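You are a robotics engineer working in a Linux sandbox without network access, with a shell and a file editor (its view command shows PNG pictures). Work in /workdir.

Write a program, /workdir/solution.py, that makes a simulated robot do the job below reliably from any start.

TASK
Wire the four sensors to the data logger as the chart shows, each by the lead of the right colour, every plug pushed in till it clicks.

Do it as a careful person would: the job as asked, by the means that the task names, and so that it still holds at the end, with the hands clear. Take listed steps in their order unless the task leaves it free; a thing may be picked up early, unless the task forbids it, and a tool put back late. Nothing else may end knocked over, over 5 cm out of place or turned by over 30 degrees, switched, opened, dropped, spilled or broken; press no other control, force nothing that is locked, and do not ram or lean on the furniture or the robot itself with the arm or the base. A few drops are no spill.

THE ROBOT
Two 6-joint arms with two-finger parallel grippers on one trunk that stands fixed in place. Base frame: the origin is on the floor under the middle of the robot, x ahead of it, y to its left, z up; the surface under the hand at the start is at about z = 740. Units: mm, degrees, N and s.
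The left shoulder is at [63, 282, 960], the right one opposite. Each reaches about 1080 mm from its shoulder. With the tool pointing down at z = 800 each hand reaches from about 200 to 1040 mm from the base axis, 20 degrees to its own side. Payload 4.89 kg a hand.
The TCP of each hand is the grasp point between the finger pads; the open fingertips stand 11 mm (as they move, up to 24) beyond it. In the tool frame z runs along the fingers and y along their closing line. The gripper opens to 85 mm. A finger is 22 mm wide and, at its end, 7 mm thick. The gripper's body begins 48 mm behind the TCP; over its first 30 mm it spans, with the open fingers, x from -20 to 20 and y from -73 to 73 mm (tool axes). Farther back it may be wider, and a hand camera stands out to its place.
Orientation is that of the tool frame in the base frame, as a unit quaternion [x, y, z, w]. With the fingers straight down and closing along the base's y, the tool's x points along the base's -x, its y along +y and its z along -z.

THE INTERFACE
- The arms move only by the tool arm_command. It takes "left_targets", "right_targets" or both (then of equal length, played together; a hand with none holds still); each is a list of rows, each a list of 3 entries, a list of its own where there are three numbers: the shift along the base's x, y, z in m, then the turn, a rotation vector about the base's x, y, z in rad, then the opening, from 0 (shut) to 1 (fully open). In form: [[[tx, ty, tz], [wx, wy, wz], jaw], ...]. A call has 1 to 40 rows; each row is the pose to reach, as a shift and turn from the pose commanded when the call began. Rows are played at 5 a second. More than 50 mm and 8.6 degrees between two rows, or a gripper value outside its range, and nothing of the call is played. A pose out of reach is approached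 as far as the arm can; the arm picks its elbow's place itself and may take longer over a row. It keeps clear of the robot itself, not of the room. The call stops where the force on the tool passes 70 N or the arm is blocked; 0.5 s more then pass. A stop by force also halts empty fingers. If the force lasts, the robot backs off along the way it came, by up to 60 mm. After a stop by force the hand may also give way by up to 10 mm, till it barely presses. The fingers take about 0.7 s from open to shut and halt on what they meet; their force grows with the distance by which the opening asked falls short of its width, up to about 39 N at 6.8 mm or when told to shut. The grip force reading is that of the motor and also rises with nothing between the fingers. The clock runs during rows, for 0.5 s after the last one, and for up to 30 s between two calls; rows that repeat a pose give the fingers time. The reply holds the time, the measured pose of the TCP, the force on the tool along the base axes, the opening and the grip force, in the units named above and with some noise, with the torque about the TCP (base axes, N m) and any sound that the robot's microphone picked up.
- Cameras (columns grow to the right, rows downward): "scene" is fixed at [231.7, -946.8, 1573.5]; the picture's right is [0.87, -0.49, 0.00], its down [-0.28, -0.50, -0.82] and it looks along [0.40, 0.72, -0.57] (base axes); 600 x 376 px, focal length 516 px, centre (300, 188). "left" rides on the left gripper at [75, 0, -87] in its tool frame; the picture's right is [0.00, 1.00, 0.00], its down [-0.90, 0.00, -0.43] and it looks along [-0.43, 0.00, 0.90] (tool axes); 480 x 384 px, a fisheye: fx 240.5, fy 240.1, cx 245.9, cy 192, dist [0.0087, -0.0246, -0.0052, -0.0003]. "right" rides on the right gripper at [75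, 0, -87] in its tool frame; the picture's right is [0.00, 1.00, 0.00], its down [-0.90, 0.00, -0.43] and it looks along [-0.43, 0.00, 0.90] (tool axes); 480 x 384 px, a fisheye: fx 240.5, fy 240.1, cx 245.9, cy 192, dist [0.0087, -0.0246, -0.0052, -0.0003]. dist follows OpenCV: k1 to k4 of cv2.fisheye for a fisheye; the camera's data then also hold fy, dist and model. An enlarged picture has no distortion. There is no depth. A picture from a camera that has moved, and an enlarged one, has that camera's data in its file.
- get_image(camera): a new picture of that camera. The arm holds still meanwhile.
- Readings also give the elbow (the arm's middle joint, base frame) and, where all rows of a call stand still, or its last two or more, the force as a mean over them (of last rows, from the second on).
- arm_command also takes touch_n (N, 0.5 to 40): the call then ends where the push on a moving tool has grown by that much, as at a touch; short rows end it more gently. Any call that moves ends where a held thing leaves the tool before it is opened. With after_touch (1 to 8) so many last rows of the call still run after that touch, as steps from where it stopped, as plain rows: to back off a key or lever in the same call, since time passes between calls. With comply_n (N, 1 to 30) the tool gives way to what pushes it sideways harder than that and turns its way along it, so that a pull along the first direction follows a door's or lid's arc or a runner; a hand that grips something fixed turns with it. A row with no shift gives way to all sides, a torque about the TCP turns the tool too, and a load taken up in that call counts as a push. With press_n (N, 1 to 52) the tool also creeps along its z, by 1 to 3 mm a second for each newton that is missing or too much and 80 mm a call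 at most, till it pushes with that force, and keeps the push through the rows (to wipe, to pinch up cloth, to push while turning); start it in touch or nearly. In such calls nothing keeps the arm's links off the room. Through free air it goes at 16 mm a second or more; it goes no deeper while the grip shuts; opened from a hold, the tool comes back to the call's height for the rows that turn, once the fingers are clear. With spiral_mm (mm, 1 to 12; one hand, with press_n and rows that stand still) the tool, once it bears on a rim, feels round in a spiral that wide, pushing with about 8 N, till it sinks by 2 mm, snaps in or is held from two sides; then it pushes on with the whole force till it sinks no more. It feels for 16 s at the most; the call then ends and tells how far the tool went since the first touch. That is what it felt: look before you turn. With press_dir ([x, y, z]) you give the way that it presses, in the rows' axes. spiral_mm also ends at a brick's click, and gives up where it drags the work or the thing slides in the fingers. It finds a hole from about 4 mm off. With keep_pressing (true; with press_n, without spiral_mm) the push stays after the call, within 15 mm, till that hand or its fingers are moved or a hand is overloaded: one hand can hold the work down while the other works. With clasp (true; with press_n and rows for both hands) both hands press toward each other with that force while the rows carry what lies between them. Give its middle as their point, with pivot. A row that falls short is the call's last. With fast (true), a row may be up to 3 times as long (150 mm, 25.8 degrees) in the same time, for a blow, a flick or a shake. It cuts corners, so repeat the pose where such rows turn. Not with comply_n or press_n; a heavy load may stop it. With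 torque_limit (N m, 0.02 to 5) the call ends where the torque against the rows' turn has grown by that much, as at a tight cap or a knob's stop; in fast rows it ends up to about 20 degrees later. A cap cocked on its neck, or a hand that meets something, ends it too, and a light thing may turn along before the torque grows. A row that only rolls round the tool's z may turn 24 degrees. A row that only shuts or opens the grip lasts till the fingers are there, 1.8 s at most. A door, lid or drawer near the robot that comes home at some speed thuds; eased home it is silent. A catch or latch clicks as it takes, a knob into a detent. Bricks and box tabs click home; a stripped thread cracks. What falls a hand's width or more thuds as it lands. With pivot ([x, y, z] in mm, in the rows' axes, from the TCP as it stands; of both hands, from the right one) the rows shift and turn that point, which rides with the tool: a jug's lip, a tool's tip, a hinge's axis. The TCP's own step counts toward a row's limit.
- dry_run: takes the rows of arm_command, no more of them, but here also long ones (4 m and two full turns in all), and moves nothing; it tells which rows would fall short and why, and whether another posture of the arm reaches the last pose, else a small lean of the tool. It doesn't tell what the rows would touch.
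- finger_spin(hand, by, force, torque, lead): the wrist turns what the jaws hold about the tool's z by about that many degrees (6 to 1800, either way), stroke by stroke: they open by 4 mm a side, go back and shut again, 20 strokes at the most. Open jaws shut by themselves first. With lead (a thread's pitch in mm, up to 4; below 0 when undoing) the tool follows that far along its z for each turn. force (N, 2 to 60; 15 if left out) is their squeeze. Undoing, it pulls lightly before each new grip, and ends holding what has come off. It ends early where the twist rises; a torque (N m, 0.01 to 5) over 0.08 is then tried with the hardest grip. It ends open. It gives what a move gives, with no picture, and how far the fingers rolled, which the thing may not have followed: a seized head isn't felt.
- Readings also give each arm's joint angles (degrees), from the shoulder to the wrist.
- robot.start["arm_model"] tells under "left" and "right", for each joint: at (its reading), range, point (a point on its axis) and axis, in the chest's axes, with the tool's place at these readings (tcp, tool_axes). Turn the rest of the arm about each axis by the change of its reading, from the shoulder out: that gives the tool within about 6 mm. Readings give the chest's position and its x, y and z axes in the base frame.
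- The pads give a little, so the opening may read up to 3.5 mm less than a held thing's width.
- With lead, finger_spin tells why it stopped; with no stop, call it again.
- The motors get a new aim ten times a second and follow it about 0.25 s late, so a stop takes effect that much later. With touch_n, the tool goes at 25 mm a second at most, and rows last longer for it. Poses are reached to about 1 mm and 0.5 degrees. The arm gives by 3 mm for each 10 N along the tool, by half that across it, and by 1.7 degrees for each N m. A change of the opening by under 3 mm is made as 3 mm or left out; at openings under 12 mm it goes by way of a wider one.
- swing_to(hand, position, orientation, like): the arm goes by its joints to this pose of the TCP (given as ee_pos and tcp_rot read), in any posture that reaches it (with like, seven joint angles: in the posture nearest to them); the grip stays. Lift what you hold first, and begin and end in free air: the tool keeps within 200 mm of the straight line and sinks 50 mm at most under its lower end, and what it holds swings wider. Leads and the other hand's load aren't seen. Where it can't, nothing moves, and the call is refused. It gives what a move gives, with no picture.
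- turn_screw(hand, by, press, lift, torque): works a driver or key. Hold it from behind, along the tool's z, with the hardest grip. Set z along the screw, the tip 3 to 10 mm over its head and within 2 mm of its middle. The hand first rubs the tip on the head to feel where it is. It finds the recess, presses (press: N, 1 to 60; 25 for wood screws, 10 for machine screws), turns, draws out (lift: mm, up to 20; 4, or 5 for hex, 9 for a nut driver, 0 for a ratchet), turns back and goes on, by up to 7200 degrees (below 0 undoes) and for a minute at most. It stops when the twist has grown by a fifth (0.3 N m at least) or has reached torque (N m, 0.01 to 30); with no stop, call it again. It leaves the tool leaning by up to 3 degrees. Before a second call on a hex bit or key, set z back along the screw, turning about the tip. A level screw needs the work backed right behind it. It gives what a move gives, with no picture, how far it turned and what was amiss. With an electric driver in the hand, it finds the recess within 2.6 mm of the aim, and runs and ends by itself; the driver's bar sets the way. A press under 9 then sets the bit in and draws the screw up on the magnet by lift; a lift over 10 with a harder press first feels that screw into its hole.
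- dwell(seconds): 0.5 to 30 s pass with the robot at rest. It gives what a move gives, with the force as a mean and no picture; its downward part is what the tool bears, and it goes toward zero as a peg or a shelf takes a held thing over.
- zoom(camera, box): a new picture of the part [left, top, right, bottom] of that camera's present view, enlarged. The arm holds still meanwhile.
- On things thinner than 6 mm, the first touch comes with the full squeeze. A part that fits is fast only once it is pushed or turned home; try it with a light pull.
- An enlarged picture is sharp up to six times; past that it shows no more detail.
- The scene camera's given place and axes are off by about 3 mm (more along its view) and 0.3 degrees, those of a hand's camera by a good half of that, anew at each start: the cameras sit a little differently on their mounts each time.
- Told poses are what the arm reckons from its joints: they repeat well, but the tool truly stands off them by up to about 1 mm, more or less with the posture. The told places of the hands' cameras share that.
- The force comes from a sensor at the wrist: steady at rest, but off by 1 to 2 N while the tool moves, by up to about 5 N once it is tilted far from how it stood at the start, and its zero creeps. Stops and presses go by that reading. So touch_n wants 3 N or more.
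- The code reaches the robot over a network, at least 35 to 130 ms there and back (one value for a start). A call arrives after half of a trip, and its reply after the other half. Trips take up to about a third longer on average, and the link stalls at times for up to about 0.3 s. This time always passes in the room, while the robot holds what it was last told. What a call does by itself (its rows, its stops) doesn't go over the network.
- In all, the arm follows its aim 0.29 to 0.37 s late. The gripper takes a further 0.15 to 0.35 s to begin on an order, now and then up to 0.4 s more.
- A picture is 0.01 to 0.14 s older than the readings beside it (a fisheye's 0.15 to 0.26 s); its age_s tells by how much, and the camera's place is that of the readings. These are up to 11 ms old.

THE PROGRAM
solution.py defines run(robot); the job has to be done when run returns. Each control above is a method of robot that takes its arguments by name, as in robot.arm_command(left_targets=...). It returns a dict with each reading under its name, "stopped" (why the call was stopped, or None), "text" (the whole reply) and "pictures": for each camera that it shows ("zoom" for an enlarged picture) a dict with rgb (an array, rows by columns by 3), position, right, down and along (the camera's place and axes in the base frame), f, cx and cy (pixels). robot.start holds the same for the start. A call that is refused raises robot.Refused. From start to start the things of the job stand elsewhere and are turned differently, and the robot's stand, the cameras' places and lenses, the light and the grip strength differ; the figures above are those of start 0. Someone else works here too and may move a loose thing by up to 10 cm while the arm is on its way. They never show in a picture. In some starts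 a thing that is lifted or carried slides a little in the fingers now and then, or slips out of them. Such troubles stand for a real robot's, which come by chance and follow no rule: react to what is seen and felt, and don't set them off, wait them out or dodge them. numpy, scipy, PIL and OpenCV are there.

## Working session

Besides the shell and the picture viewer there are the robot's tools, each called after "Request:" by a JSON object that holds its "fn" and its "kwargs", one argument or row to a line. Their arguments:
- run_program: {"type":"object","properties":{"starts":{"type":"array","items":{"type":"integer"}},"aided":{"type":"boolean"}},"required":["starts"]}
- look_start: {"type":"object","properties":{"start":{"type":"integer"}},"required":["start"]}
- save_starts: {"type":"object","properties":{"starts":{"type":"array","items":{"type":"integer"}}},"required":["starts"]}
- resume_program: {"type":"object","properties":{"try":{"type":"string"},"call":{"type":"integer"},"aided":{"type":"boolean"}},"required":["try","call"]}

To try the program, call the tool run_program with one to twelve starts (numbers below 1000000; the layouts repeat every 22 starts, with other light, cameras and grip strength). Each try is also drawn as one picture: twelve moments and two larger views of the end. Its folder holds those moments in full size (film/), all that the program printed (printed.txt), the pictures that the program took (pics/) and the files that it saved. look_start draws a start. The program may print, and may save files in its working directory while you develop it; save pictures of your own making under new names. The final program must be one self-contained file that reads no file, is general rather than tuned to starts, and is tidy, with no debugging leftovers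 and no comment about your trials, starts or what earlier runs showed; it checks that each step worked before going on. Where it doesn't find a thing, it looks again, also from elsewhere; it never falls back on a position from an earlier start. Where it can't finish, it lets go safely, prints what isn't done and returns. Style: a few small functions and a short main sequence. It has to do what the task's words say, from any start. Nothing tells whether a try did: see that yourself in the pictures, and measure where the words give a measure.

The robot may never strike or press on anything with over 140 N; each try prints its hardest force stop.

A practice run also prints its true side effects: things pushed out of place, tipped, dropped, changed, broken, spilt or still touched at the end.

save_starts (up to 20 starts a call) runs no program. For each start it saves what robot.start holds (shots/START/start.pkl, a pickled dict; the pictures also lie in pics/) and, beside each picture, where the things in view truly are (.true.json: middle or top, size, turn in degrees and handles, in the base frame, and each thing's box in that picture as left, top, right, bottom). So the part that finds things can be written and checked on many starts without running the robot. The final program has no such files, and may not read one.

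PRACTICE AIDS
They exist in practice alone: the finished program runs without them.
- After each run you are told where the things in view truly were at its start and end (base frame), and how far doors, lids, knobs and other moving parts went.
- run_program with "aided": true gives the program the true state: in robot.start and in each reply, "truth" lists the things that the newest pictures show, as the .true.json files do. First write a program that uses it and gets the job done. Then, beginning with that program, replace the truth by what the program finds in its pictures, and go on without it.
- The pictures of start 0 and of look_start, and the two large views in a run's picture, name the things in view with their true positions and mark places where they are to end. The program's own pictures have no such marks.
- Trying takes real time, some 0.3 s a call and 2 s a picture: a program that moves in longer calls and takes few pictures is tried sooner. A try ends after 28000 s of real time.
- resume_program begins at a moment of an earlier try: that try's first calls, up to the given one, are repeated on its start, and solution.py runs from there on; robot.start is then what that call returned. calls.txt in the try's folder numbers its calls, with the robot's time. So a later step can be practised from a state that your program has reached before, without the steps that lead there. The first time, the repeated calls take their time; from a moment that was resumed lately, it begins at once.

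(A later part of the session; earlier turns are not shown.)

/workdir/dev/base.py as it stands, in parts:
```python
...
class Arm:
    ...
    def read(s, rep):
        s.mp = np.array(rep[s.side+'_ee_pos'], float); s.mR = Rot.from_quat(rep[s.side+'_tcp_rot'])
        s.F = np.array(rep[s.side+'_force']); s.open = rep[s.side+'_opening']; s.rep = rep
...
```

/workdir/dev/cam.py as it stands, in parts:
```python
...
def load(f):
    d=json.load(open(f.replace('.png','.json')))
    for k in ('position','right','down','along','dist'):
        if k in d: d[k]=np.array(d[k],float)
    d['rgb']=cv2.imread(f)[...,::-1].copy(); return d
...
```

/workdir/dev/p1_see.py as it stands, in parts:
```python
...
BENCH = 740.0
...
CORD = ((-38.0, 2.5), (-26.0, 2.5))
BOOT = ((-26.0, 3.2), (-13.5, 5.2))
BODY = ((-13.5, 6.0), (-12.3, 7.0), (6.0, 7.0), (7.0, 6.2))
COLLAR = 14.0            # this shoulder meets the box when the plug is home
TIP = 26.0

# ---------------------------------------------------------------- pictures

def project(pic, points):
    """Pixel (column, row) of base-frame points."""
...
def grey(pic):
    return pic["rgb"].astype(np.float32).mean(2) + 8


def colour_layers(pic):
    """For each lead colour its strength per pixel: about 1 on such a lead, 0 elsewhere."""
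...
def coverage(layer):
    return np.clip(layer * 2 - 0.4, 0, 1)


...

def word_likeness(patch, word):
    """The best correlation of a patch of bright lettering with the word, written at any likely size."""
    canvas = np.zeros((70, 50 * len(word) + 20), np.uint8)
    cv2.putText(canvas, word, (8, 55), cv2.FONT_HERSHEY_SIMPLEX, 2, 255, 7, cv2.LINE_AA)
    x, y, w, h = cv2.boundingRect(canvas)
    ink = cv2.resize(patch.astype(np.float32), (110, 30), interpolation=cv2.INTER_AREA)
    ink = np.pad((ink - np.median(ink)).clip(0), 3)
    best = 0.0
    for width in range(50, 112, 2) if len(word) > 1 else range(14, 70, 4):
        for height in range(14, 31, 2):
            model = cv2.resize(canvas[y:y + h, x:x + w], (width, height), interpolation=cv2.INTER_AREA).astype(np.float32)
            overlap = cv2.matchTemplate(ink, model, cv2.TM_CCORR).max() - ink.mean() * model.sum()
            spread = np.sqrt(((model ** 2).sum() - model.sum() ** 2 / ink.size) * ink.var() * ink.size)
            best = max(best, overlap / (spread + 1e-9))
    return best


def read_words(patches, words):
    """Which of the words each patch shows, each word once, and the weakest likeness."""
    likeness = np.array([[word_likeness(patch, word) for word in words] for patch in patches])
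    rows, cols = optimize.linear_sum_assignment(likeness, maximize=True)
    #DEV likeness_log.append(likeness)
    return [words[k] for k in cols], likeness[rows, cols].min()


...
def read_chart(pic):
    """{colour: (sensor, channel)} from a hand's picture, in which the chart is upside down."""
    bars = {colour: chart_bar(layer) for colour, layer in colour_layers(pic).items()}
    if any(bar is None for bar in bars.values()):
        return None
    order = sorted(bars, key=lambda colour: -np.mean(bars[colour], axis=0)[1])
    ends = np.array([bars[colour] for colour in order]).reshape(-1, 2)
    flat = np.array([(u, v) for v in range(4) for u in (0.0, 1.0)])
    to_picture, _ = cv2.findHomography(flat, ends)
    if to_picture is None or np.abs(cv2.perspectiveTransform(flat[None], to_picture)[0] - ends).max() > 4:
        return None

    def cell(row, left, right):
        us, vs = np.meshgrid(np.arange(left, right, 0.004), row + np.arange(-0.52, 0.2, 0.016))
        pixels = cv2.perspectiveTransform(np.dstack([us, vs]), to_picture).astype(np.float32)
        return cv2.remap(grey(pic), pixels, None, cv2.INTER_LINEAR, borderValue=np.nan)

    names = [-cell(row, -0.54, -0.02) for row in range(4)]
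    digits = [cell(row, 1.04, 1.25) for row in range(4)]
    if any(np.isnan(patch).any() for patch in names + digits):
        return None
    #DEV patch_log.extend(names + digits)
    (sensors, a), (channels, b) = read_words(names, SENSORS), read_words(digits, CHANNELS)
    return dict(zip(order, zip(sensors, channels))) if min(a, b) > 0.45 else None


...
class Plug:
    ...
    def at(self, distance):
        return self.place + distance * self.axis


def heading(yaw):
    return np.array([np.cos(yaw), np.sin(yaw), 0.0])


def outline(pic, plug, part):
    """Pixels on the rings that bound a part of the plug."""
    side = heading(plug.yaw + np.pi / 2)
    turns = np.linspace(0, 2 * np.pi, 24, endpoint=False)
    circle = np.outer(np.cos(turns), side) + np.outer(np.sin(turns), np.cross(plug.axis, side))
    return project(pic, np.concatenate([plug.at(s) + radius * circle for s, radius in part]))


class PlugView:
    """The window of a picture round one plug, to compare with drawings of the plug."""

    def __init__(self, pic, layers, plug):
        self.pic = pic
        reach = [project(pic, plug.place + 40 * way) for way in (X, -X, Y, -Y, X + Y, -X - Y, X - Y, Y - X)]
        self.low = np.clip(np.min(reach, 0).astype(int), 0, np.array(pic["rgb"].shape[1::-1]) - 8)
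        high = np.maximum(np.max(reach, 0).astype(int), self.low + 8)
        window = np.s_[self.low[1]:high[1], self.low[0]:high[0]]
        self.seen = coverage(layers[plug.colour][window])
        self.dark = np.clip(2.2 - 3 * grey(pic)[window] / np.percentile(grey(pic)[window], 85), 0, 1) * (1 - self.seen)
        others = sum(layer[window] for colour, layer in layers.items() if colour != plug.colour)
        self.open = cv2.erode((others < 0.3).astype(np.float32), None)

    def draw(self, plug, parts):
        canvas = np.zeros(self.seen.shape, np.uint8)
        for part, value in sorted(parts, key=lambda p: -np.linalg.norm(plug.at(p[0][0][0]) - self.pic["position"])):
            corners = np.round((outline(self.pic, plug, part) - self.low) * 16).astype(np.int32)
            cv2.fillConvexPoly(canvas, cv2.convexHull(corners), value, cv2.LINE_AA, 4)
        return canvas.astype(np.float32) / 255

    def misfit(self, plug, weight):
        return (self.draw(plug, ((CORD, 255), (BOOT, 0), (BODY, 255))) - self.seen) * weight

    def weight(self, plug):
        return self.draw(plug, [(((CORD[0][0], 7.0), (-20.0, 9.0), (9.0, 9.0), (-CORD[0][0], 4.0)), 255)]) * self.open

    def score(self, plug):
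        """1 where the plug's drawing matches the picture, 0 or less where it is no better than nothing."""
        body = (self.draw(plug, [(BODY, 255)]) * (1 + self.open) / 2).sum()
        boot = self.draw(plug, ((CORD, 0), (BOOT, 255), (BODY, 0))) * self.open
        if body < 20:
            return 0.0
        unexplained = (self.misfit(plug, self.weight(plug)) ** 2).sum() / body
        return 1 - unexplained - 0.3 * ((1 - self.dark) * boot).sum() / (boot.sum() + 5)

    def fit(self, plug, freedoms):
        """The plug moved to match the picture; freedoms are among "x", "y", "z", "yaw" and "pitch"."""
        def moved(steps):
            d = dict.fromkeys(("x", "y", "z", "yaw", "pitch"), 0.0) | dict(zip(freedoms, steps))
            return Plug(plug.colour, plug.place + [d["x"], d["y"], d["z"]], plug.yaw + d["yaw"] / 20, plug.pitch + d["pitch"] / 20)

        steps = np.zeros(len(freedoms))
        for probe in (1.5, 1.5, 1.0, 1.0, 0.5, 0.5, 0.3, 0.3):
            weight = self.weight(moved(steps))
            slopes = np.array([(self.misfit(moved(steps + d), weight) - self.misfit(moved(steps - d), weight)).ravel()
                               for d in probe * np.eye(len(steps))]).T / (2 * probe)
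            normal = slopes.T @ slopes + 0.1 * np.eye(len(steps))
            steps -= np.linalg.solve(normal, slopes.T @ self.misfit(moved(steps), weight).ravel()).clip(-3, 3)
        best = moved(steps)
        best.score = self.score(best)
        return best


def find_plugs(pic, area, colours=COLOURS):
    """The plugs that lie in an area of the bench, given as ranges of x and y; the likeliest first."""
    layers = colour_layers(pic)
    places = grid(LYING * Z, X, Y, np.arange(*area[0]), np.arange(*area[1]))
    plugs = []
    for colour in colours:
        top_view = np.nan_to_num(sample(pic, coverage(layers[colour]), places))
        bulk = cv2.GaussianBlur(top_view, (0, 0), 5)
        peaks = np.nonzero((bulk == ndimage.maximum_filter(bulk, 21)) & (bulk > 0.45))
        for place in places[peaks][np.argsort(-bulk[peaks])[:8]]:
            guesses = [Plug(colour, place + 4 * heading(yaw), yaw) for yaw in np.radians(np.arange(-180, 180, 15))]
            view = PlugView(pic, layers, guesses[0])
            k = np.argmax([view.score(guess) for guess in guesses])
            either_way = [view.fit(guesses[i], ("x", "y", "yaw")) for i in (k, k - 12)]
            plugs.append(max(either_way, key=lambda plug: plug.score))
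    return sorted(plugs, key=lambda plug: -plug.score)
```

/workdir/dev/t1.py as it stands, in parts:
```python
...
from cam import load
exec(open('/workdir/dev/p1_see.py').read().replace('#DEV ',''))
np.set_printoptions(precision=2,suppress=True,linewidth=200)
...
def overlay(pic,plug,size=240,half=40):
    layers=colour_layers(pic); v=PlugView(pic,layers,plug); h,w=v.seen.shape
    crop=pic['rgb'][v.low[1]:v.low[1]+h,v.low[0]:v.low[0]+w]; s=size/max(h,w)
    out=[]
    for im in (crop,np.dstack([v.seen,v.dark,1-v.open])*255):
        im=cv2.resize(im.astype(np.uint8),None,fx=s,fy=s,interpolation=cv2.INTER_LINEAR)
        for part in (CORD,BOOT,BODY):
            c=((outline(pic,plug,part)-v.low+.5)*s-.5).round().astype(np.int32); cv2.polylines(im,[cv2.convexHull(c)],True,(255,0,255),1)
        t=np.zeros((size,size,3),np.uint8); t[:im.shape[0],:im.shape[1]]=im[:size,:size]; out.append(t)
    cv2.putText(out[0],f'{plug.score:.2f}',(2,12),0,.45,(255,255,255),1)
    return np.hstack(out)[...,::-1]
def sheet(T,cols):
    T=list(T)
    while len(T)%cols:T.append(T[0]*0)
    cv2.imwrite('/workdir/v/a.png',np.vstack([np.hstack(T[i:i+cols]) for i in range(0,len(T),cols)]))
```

View /workdir/v/a.png

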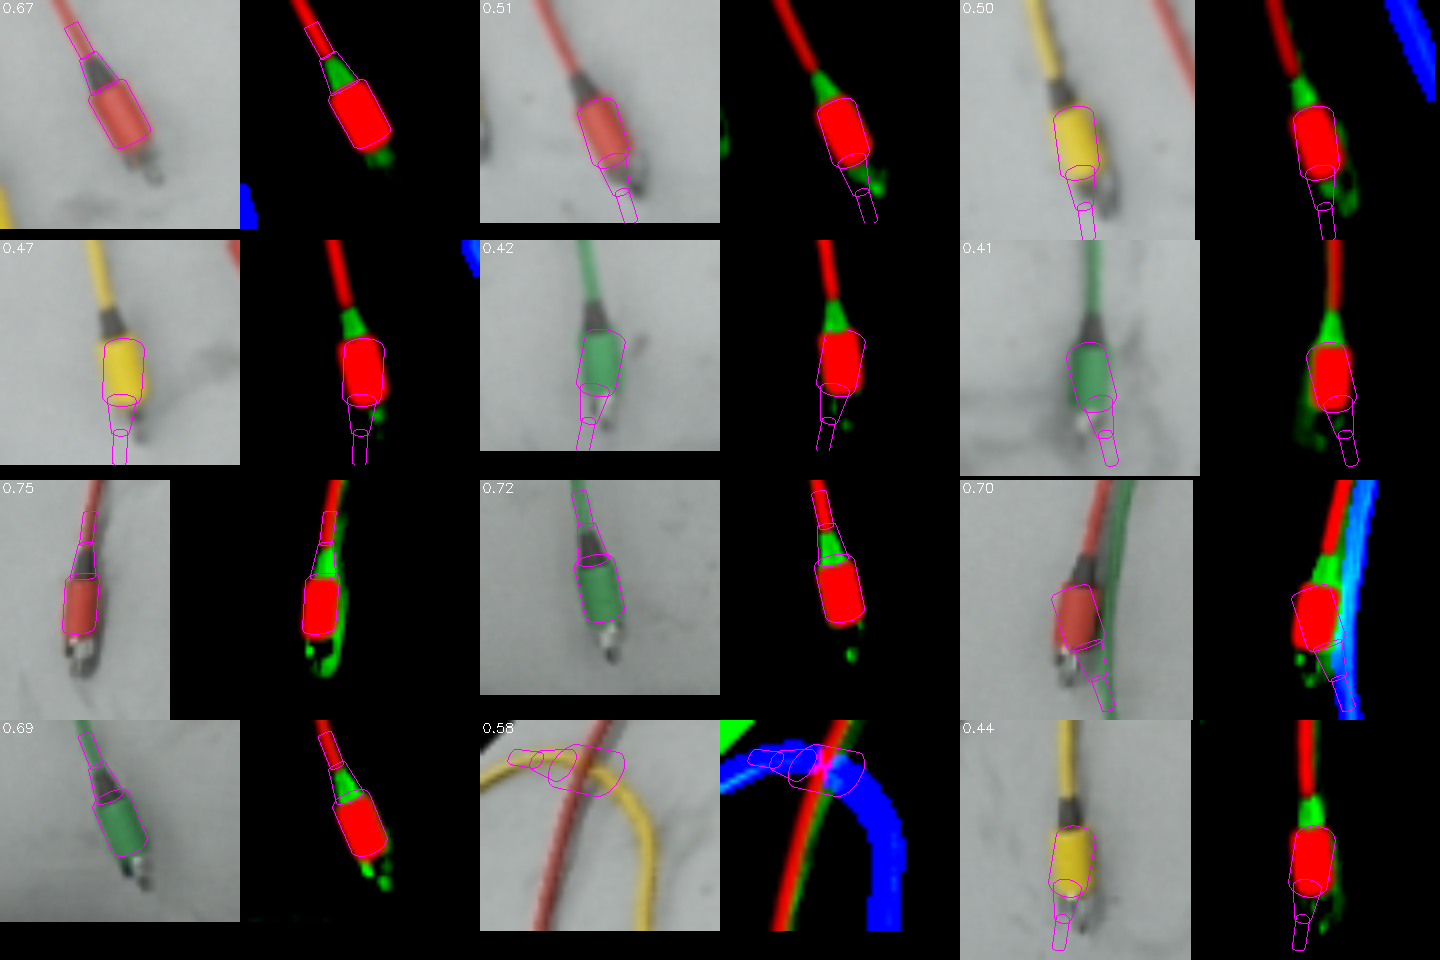

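```bash
cd /workdir/dev; python3 - <<'E'
s=open('p1_see.py').read()
i=s.index('class PlugView'); j=s.index('    def fit(self')
s=s[:i]+'''class PlugView:
    """The window of a picture round one plug, to compare with drawings of the plug."""

    def __init__(self, pic, layers, plug):
        self.pic = pic
        reach = project(pic, [plug.place + 48 * heading(yaw) for yaw in np.arange(8) * np.pi / 4])
        self.low, size = reach.min(0), np.ptp(reach, axis=0)
        self.scale = np.clip(size.max(), 220, 400) / size.max()
        shift = np.column_stack([np.eye(2), -self.low]) * self.scale

        def window(layer):
            return cv2.warpAffine(layer, shift, (size * self.scale).astype(int) + 1, borderValue=np.nan)

        light = window(grey(pic))
        others = sum(layer for colour, layer in layers.items() if colour != plug.colour)
        self.open = (window(others) < 0.25).astype(np.float32)
        self.seen = np.nan_to_num(coverage(window(layers[plug.colour])))
        self.dark = np.nan_to_num(np.clip(2.4 - 3 * light / np.percentile(np.nan_to_num(light, nan=1), 85), 0, 1)) * (1 - self.seen)

    def draw(self, plug, parts):
        canvas = np.zeros(self.seen.shape, np.float32)
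        for part, value in sorted(parts, key=lambda p: -np.linalg.norm(plug.at(p[0][0][0]) - self.pic["position"])):
            corners = np.round((outline(self.pic, plug, part) - self.low) * self.scale * 16).astype(np.int32)
            cv2.fillConvexPoly(canvas, cv2.convexHull(corners), value, shift=4)
        return canvas

    def misfit(self, plug, weight):
        model = cv2.GaussianBlur(self.draw(plug, ((CORD, 1), (BOOT, 0), (BODY, 1))), (0, 0), 1.2)
        return (model - self.seen)[weight]

    def weight(self, plug):
        return self.draw(plug, [(AROUND, 1)]) * self.open > 0

    def score(self, plug):
        """Near 1 where cord, boot and body are seen as drawn, with none of the colour beside them."""
        parts = self.draw(plug, ((AROUND, 1),)) + self.draw(plug, ((CORD, 1), (BOOT, 2), (BODY, 3)))

        def share(layer, part):
            return np.where(self.open, layer, 0.35)[parts == part].sum() / ((parts == part).sum() + 1)

        spill = self.seen[parts == 1].sum() / ((parts == 4).sum() + 1)
        return 0.25 * share(self.seen, 2) + 0.25 * share(self.dark, 3) + 0.5 * share(self.seen, 4) - spill

'''+s[j:]
s=s.replace("COLLAR = 14.0 ","AROUND = ((-38.0, 6.0), (-15.0, 10.0), (10.0, 10.0), (26.0, 5.0))\nCOLLAR = 14.0 ")
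s=s.replace(", weight)).ravel()\n                               for d",", weight))\n                               for d").replace("self.misfit(moved(steps), weight).ravel()","self.misfit(moved(steps), weight)")
s=s.replace("slopes = np.array([(self.misfit(moved(steps + d), weight) - self.misfit(moved(steps - d), weight))","slopes = np.array([self.misfit(moved(steps + d), weight) - self.misfit(moved(steps - d), weight)")
s=s.replace("np.arange(-180, 180, 15)","np.arange(-180, 180, 10)").replace('''            k = np.argmax([view.score(guess) for guess in guesses])
            either_way = [view.fit(guesses[i], ("x", "y", "yaw")) for i in (k, k - 12)]
            plugs.append(max(either_way, key=lambda plug: plug.score))
''','''            guess = max(guesses, key=view.score)
            if view.score(guess) > 0.25:
                plugs.append(view.fit(guess, ("x", "y", "yaw")))
''')
i=s.index('def word_likeness'); j=s.index('def read_words')
s=s[:i]+'''def lettering(ink):
    """A patch of bright lettering, cut to the letters and brought to one size."""
    ink = (ink - np.median(ink)).clip(0).astype(np.float32)
    labels, _ = ndimage.label(ink >= 0.5 * np.percentile(ink, 98))
    areas = np.bincount(labels.ravel())
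    x, y, w, h = cv2.boundingRect(((labels > 0) & (areas[labels] > 0.15 * areas[1:].max())).astype(np.uint8))
    return cv2.resize(ink[y:y + h, x:x + w], (72, 24), interpolation=cv2.INTER_AREA)


def word_likeness(patch, word):
    """The best correlation of a patch of bright lettering with the word, in plain or footed letters."""
    ink = np.pad(lettering(patch), ((2, 2), (5, 5)))
    best = 0.0
    for font in (cv2.FONT_HERSHEY_SIMPLEX, cv2.FONT_HERSHEY_COMPLEX):
        canvas = np.zeros((90, 60 * len(word) + 40), np.uint8)
        model = lettering(cv2.putText(canvas, word, (20, 65), font, 2, 255, 6, cv2.LINE_AA))
        for width in range(66, 79, 2):
            best = max(best, cv2.matchTemplate(ink, cv2.resize(model, (width, 24)), cv2.TM_CCOEFF_NORMED).max())
    return best


'''+s[j:]
s=s.replace("min(a, b) > 0.45","min(a, b) > 0.35")
open('p1_see.py','w').write(s)
s=open('t1.py').read()
i=s.index('    crop=pic'); j=s.index('    out=[]')
s=s[:i]+"    crop=cv2.warpAffine(pic['rgb'],np.column_stack([np.eye(2),-v.low])*v.scale,(w,h)); s=size/max(h,w)\n"+s[j:]
s=s.replace("(outline(pic,plug,part)-v.low+.5)","((outline(pic,plug,part)-v.low)*v.scale+.5)")
open('t1.py','w').write(s)
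E
python3 t2.py; python3 t1.py 2>&1 | head -22 | cut -c1-120 | grep -v None | head -5
```

```text
22 ['GPS', 'LEAN', '1', '2', '3', '4', 'LAMBDA', 'BEACON'] [(0.54, 0.75), (0.95, 0.74)]
23 ['GPS', 'LEAN', '1', '2', '3', '4', 'LAMBDA', 'BEACON'] [(0.49, 0.74), (0.98, 0.76)]
24 ['GPS', 'LEAN', '1', '2', '3', '4', 'LAMBDA', 'BEACON'] [(0.6, 0.76), (0.97, 0.78)]
25 ['GPS', 'LEAN', '1', '2', '3', '4', 'LAMBDA', 'BEACON'] [(0.5, 0.74), (0.99, 0.78)]
26 ['GPS', 'LEAN', '1', '2', '3', '4', 'LAMBDA', 'BEACON'] [(0.53, 0.68), (0.94, 0.77)]
27 ['GPS', 'LEAN', '1', '2', '3', '4', 'LAMBDA', 'BEACON'] [(0.45, 0.64), (0.9, 0.68)]
28 ['GPS', 'LEAN', '1', '2', '3', '4', 'LAMBDA', 'BEACON'] [(0.55, 0.77), (1.0, 0.79)]
29 ['GPS', 'LEAN', '1', '2', '3', '4', 'LAMBDA', 'BEACON'] [(0.54, 0.69), (1.0, 0.79)]
30 ['GPS', 'LEAN', '1', '2', '3', '4', 'LAMBDA', 'BEACON'] [(0.5, 0.67), (0.93, 0.74)]
31 ['GPS', 'LEAN', '1', '2', '3', '4', 'LAMBDA', 'BEACON'] [(0.52, 0.68), (0.99, 0.79)]
32 ['GPS', 'LEAN', '1', '2', '3', '4', 'LAMBDA', 'BEACON'] [(0.55, 0.74), (0.94, 0.75)]
0 0.8  g0.72 g0.69 r0.65 r0.64 y0.56 | b0.68 b0.68 y0.67 r0.67 y0.65 r0.63 |
1 0.7  g0.68 g0.64 r0.61 y0.57 | r0.68 y0.67 r0.67 b0.67 y0.67 b0.60 |
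2 0.9  r0.74 g0.74 y0.69 g0.68 r0.68 F(r482,-17:0.39) | b0.74 y0.73 r0.72 r0.71 y0.69 b0.69 g0.46YAW159 |
3 0.7  g0.71 g0.68 r0.68 r0.67 y0.66 y0.65 | b0.66 y0.66 b0.63 r0.59 |
4 0.8  g0.71 g0.66 r0.65 r0.63 y0.61 y0.56 | y0.68 b0.66 r0.63 b0.61 y0.59 |
5 0.7  g0.70 g0.66 r0.63 r0.60 y0.57 | b0.60 y0.59 b0.58 r0.57 y0.51YAW-163 |
6 0.8  r0.66 g0.66 g0.65 y0.62 r0.60 y0.60 F(r497,-24:0.32) | b0.73 b0.70 y0.68 r0.64 y0.62 |
7 0.8  r0.69 g0.64 y0.63 r0.63 b0.61 g0.57 | b0.75 b0.73 y0.70 y0.70 r0.67 |
8 0.7  r0.66 g0.63 r0.63 g0.62 y0.61 b0.58 | b0.62 b0.61 y0.60 r0.59 y0.58 |
9 0.8  g0.68 r0.67 r0.66 y0.64 g0.63 y0.58 | b0.75 b0.72 y0.65 y0.64 r0.61 |
10 0.8  r0.66 g0.64 r0.63 g0.63 y0.62 y0.58 | b0.73 b0.71 r0.69 y0.65 |
[[  -5.97   -4.05 -163.15    0.46]
 [  -3.9    -2.23   -0.55    0.58]
 [  -2.05    0.11    0.19    0.65]
 [   0.37    1.77    0.74    0.71]
 [   1.6     4.03  159.2     0.75]]
22 gGPS2 rLEA1 yLAM4 bBEA3 [(np.float32(1.01), 0.77), (np.float32(0.56), 0.6)]
22 gGPS2 rLEA1 yLAM4 bBEA3 [(np.float32(0.99), 0.78), (np.float32(0.54), 0.6)]
23 gGPS2 rLEA1 yLAM4 bBEA3 [(np.float32(0.96), 0.78), (np.float32(0.55), 0.64)]
23 gGPS2 rLEA1 yLAM4 bBEA3 [(np.float32(1.01), 0.78), (np.float32(0.56), 0.61)]
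24 gGPS2 rLEA1 yLAM4 bBEA3 [(np.float32(0.98), 0.78), (np.float32(0.56), 0.59)]
```

```bash
cd /workdir/dev; cat > t3.py <<'E'
from t1 import *
T=[]
for f,c,pl,yaw,fr in (('004_start0/pics/013_zoom','blue',[768,-223,747],-8,'xyw'),('004_start0/pics/016_zoom','yellow',[767,-154,747],-20,'xyw'),('005_start0/pics/004_zoom','yellow',[767,-154,747],-20,'xyw'),('005_start0/pics/010_zoom','yellow',[767,-154,747],-20,'xywp'),('005_start0/pics/017_zoom','yellow',[833,-181,779.5],0,'xywp'),('005_start0/pics/056_zoom','yellow',[869,-180,780],0,'xyw')):
    p=load('/workdir/runs/'+f+'.png'); q=Plug(c,np.array(pl,float),np.radians(yaw))
    v=PlugView(p,colour_layers(p),q); r=v.fit(q,[dict(x='x',y='y',z='z',w='yaw',p='pitch')[k] for k in fr])
    print(r.place,np.degrees([r.yaw,r.pitch]),r.score)
    T.append(overlay(p,r,480))
sheet(T,2)
E
python3 t3.py
```

```text
[ 766.45 -224.6   747.  ] [-8.14  0.  ] 0.8536616640330946
[ 765.18 -154.4   747.  ] [-19.59   0.  ] 0.8482655687762928
[ 764.72 -154.6   747.  ] [-19.69   0.  ] 0.7816126015020225
[ 765.51 -155.09  747.  ] [-19.92  10.62] 0.7932187378524559
[ 830.92 -183.07  779.5 ] [-1.21  9.98] 0.6729309595357328
[ 866.66 -181.49  780.  ] [-0.15  0.  ] 0.839584020005636
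```

View /workdir/v/a.png

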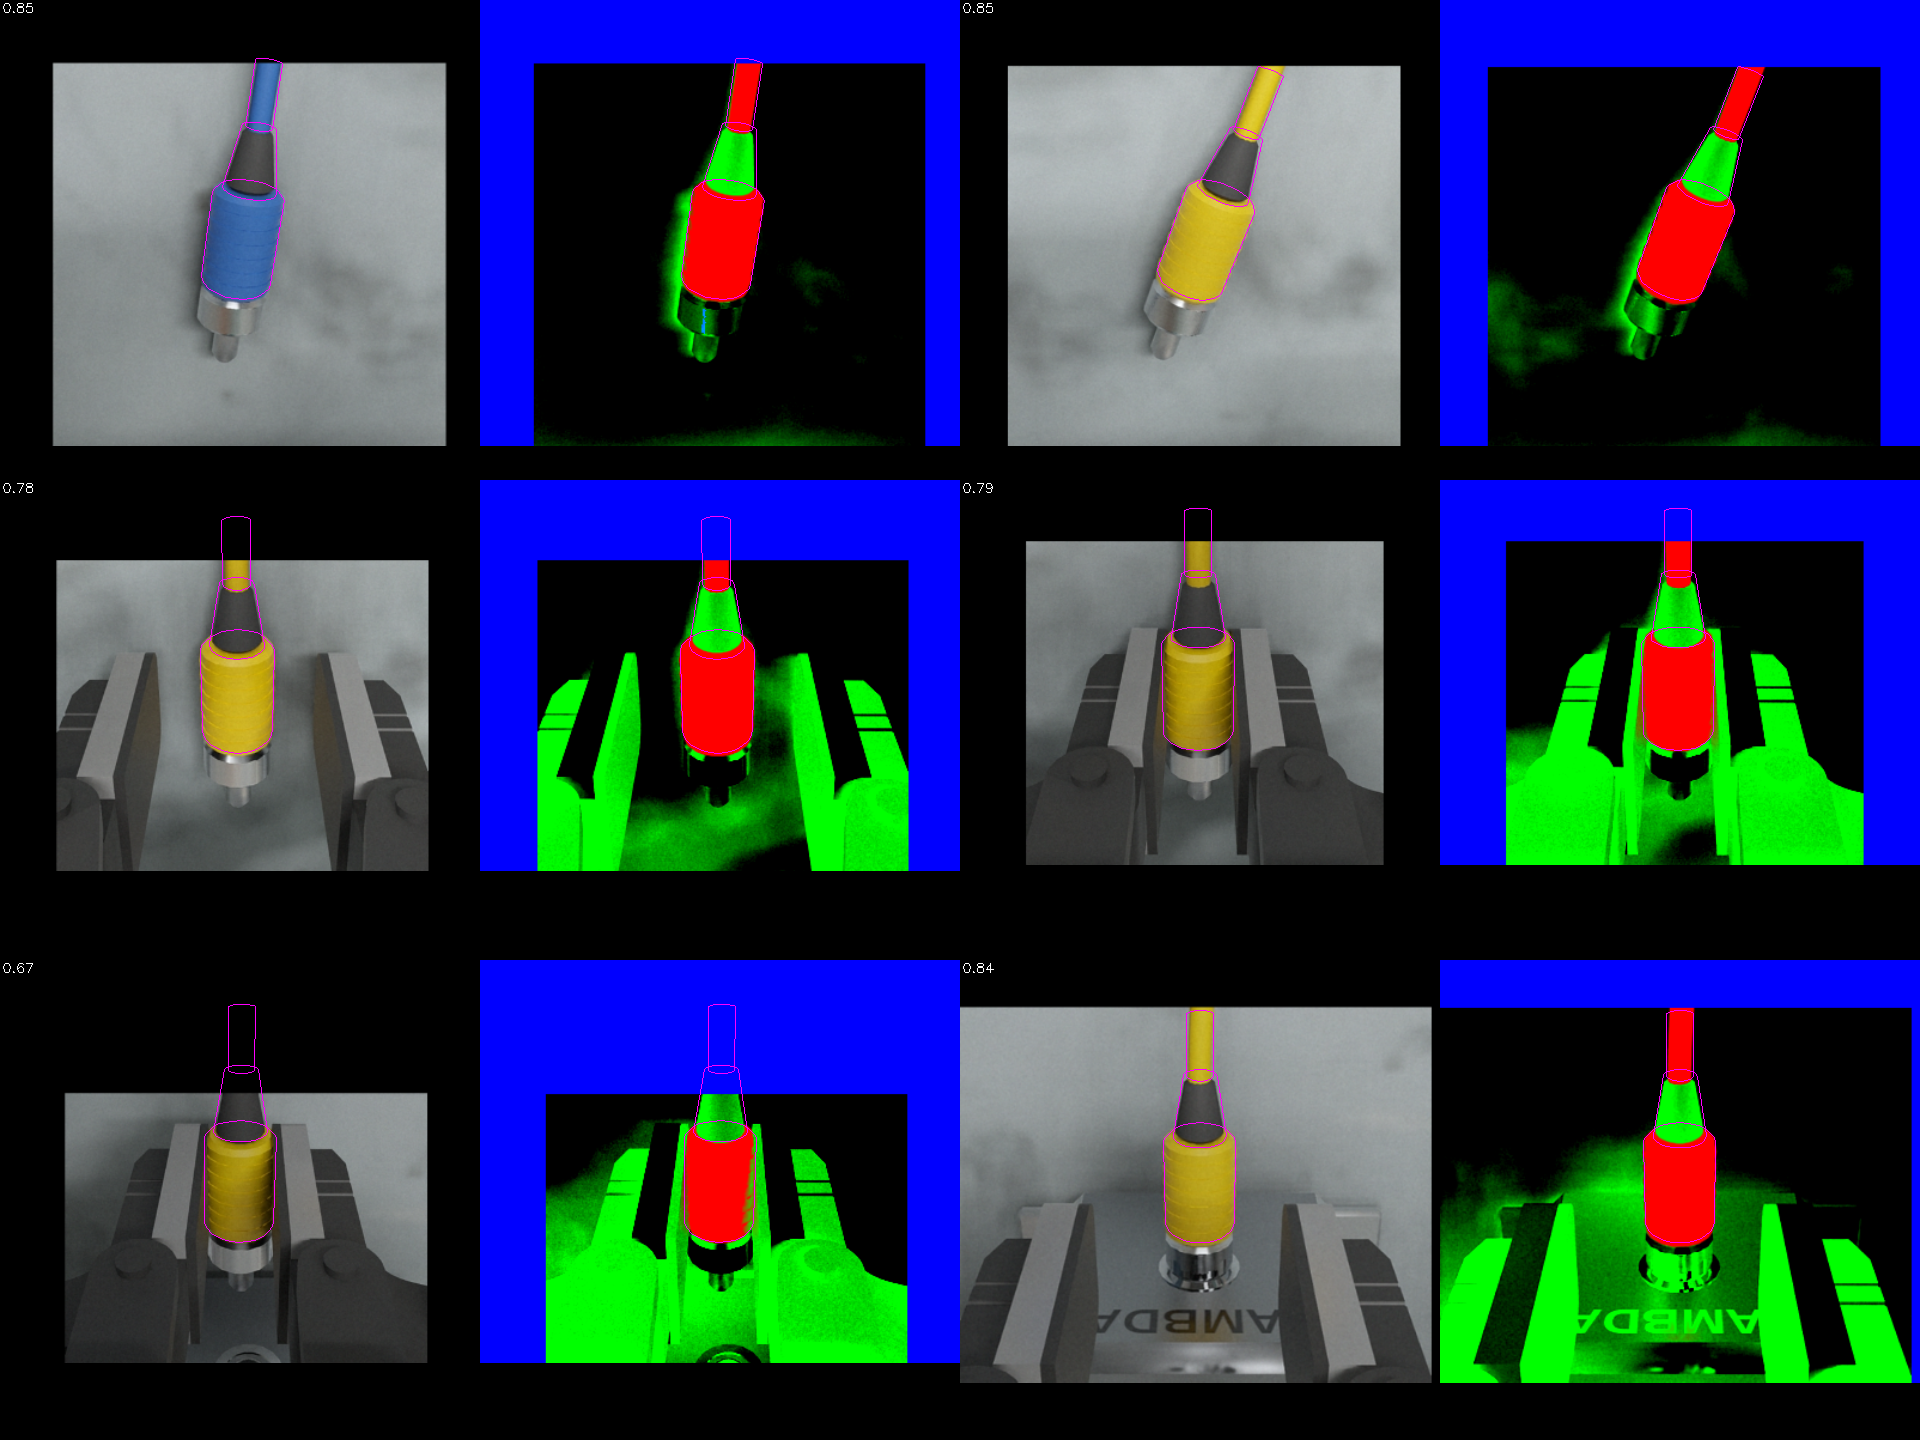

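```bash
cd /workdir/dev; cat > t3.py <<'E'
import t1
from t1 import *
V=[]
for f,c,pl,yaw in (('004_start0/pics/013_zoom','blue',[768,-223,747],-8),('004_start0/pics/016_zoom','yellow',[767,-154,747],-20),('005_start0/pics/004_zoom','yellow',[767,-154,747],-20),('005_start0/pics/010_zoom','yellow',[767,-154,747],-20),('005_start0/pics/056_zoom','yellow',[869,-180,780],0)):
    p=load('/workdir/runs/'+f+'.png'); q=Plug(c,np.array(pl,float),np.radians(yaw))
    v=PlugView(p,colour_layers(p),q); V.append([v,v.fit(q,('x','y','yaw'))])
def setp(a):
    t1.CORD=((-38,a[0]),(a[1],a[0])); t1.BOOT=((a[1],a[2]),(a[3],a[4])); t1.BODY=((a[3],a[5]),(a[3]+a[6],a[7]),(a[8]-a[9],a[7]),(a[8],a[10]))
a=np.array([2.1,-25.5,2.8,-14,4.8,5.8,1.2,6.8,7.5,1,6.2])
for it in range(3):
    setp(a)
    for e in V: e[1]=e[0].fit(e[1],('x','y','yaw'))
    W=[v.weight(q) for v,q in V]
    def cost(a): setp(a); return sum((v.misfit(q,w)**2).sum() for (v,q),w in zip(V,W))
    for st in (.4,.2,.1):
      for rep in range(2):
        for k in range(len(a)):
            c=[cost(a+d*np.eye(len(a))[k]) for d in (0,-st,st)]; a[k]+=(0,-st,st)[int(np.argmin(c))]
    print(a,cost(a))
for v,q in V: r=v.fit(q,('x','y','yaw','pitch')); r2=v.fit(q,('x','y','z','yaw','pitch'));print(q.place,r.place,np.degrees(r.pitch).round(1),r2.place,np.degrees(r2.pitch).round(1),round(r.score,2))
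E
python3 t3.py
```

```text
[  2.1 -25.4   2.5 -14.3   4.5   4.7   1.8   6.9   7.8   1.2   6.2] 526.0688
[  2.1 -25.3   2.6 -14.3   4.5   4.7   1.8   6.9   7.8   0.9   6.2] 516.4922
[  2.1 -25.3   2.8 -14.3   4.5   4.8   1.9   6.9   7.9   1.    6.2] 510.63983
[ 766.31 -224.57  747.  ] [ 766.12 -224.53  747.  ] -1.5 [ 766.59 -224.54  746.03] -0.7 0.94
[ 765.15 -154.38  747.  ] [ 765.05 -154.36  747.  ] -0.7 [ 764.34 -154.32  748.55] -2.0 0.94
[ 764.55 -154.55  747.  ] [ 764.47 -154.52  747.  ] -0.1 [ 763.97 -154.32  747.8 ] -0.6 0.86
[ 764.64 -154.7   747.  ] [ 764.63 -154.7   747.  ] 0.4 [ 765.43 -155.    746.01] 1.6 0.85
[ 866.6  -181.49  780.  ] [ 866.56 -181.48  780.  ] -0.1 [ 865.69 -181.5   781.48] -0.8 0.93
```

```bash
cd /workdir/dev; python3 - <<'E'
s=open('p1_see.py').read()
i=s.index('CORD = '); j=s.index('# ---------------------------------------------------------------- pictures')
s=s[:i]+'''CORD = ((-39.0, 2.1), (-27.0, 2.1))
BOOT = ((-27.0, 2.8), (-16.0, 4.5))
BODY = ((-16.0, 4.8), (-14.1, 6.9), (5.2, 6.9), (6.2, 6.2))
AROUND = ((-39.0, 6.0), (-17.0, 10.0), (9.0, 10.0), (26.0, 5.0))
GRIP = -5.0              # where the fingers take a plug
COLLAR = 13.5            # this shoulder meets the box when the plug is home
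TIP = 25.0

LEAN = 10.0              # degrees by which the fingers lean forward at work, for reach
TOUCH = BENCH + 25.2     # height of the TCP when the leaning fingertips meet the bench
HOVER = BENCH + 82.0     # height of the TCP at which the fingertips clear plugged leads


'''+s[j:]
s=s.replace("place + 4 * heading(yaw)","place + 5 * heading(yaw)")
open('p1_see.py','w').write(s)
E
cat > t3.py <<'E'
from t1 import *
import json
E=[];F=[]
for n in range(24):
    for h in('left','right'):
        T={tuple(t['centre']):t for t in json.load(open(f'/workdir/shots/{n}/pics/000_{h}.true.json'))['things'] if 'plug' in t['name']}
        p=load(f'/workdir/shots/{n}/pics/000_{h}.png'); y=p['position'][1]
        for q in find_plugs(p,((450,870),(y-250,y+250))):
            c=min(T,key=lambda c:np.linalg.norm(c-q.place)); e=q.place-c
            ey=(np.degrees(q.yaw)-T[c]['yaw']-90+180)%360-180
            if np.linalg.norm(e)<12: E.append([e[0],e[1],ey,q.score])
            else: F.append(q.score)
print(len(E),np.percentile(E,[0,3,10,50,90,97,100],axis=0),np.sort(F)[-5:])
E
python3 t3.py; python3 t2.py | tail -16
```

```text
177 [[  -9.24   -6.44 -178.5     0.4 ]
 [  -4.43   -4.33   -1.67    0.44]
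 [  -2.46   -3.14   -0.8     0.48]
 [  -0.86   -1.1    -0.02    0.57]
 [   2.37    1.14    0.84    0.63]
 [   3.18    2.52    1.22    0.66]
 [   3.66    5.32  164.3     0.72]] [0.25 0.26 0.26 0.28]
0 0.9  g0.76 g0.73 r0.70 r0.68 y0.60 | y0.73 b0.73 r0.72 b0.71 y0.70 r0.67 |
1 0.8  g0.71 g0.67 r0.66 y0.61 | r0.73 y0.73 y0.72 r0.71 b0.70 b0.64 |
2 0.9  r0.79 g0.78 y0.73 g0.73 r0.72 F(r481,-17:0.39) | b0.80 y0.78 r0.78 y0.74 r0.74 b0.74 g0.60 |
3 0.8  g0.75 r0.73 r0.72 g0.72 y0.71 y0.70 | b0.70 y0.70 b0.66 r0.62 |
4 0.8  g0.74 g0.71 r0.69 r0.66 y0.63 y0.61 | y0.73 b0.69 r0.66 b0.65 y0.62 |
5 0.8  g0.73 r0.68 g0.68 r0.64 y0.61 | y0.62 b0.62 b0.61 r0.61 y0.50YAW-164 |
6 0.9  r0.72 g0.71 g0.68 y0.68 r0.64 y0.64 F(r497,-25:0.32) | b0.79 b0.73 y0.73 r0.67 y0.66 |
7 0.8  r0.74 y0.68 r0.68 g0.67 b0.63 g0.60 | b0.80 b0.78 y0.76 y0.75 r0.71 |
8 0.9  r0.70 r0.66 g0.65 y0.64 g0.64 b0.60 | b0.66 y0.64 b0.64 y0.62 r0.62 |
9 0.9  r0.73 g0.72 r0.70 y0.69 g0.67 y0.61 | b0.79 b0.78 y0.70 y0.69 r0.65 |
10 0.9  r0.70 r0.68 y0.66 g0.66 g0.65 y0.61 | b0.77 b0.75 r0.72 y0.70 |
[[  -4.51   -3.74 -163.69    0.5 ]
 [  -2.22   -2.44   -0.45    0.62]
 [  -0.33    0.04    0.06    0.7 ]
 [   1.89    1.91    0.78    0.76]
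 [   3.11    3.89    1.87    0.8 ]]
```

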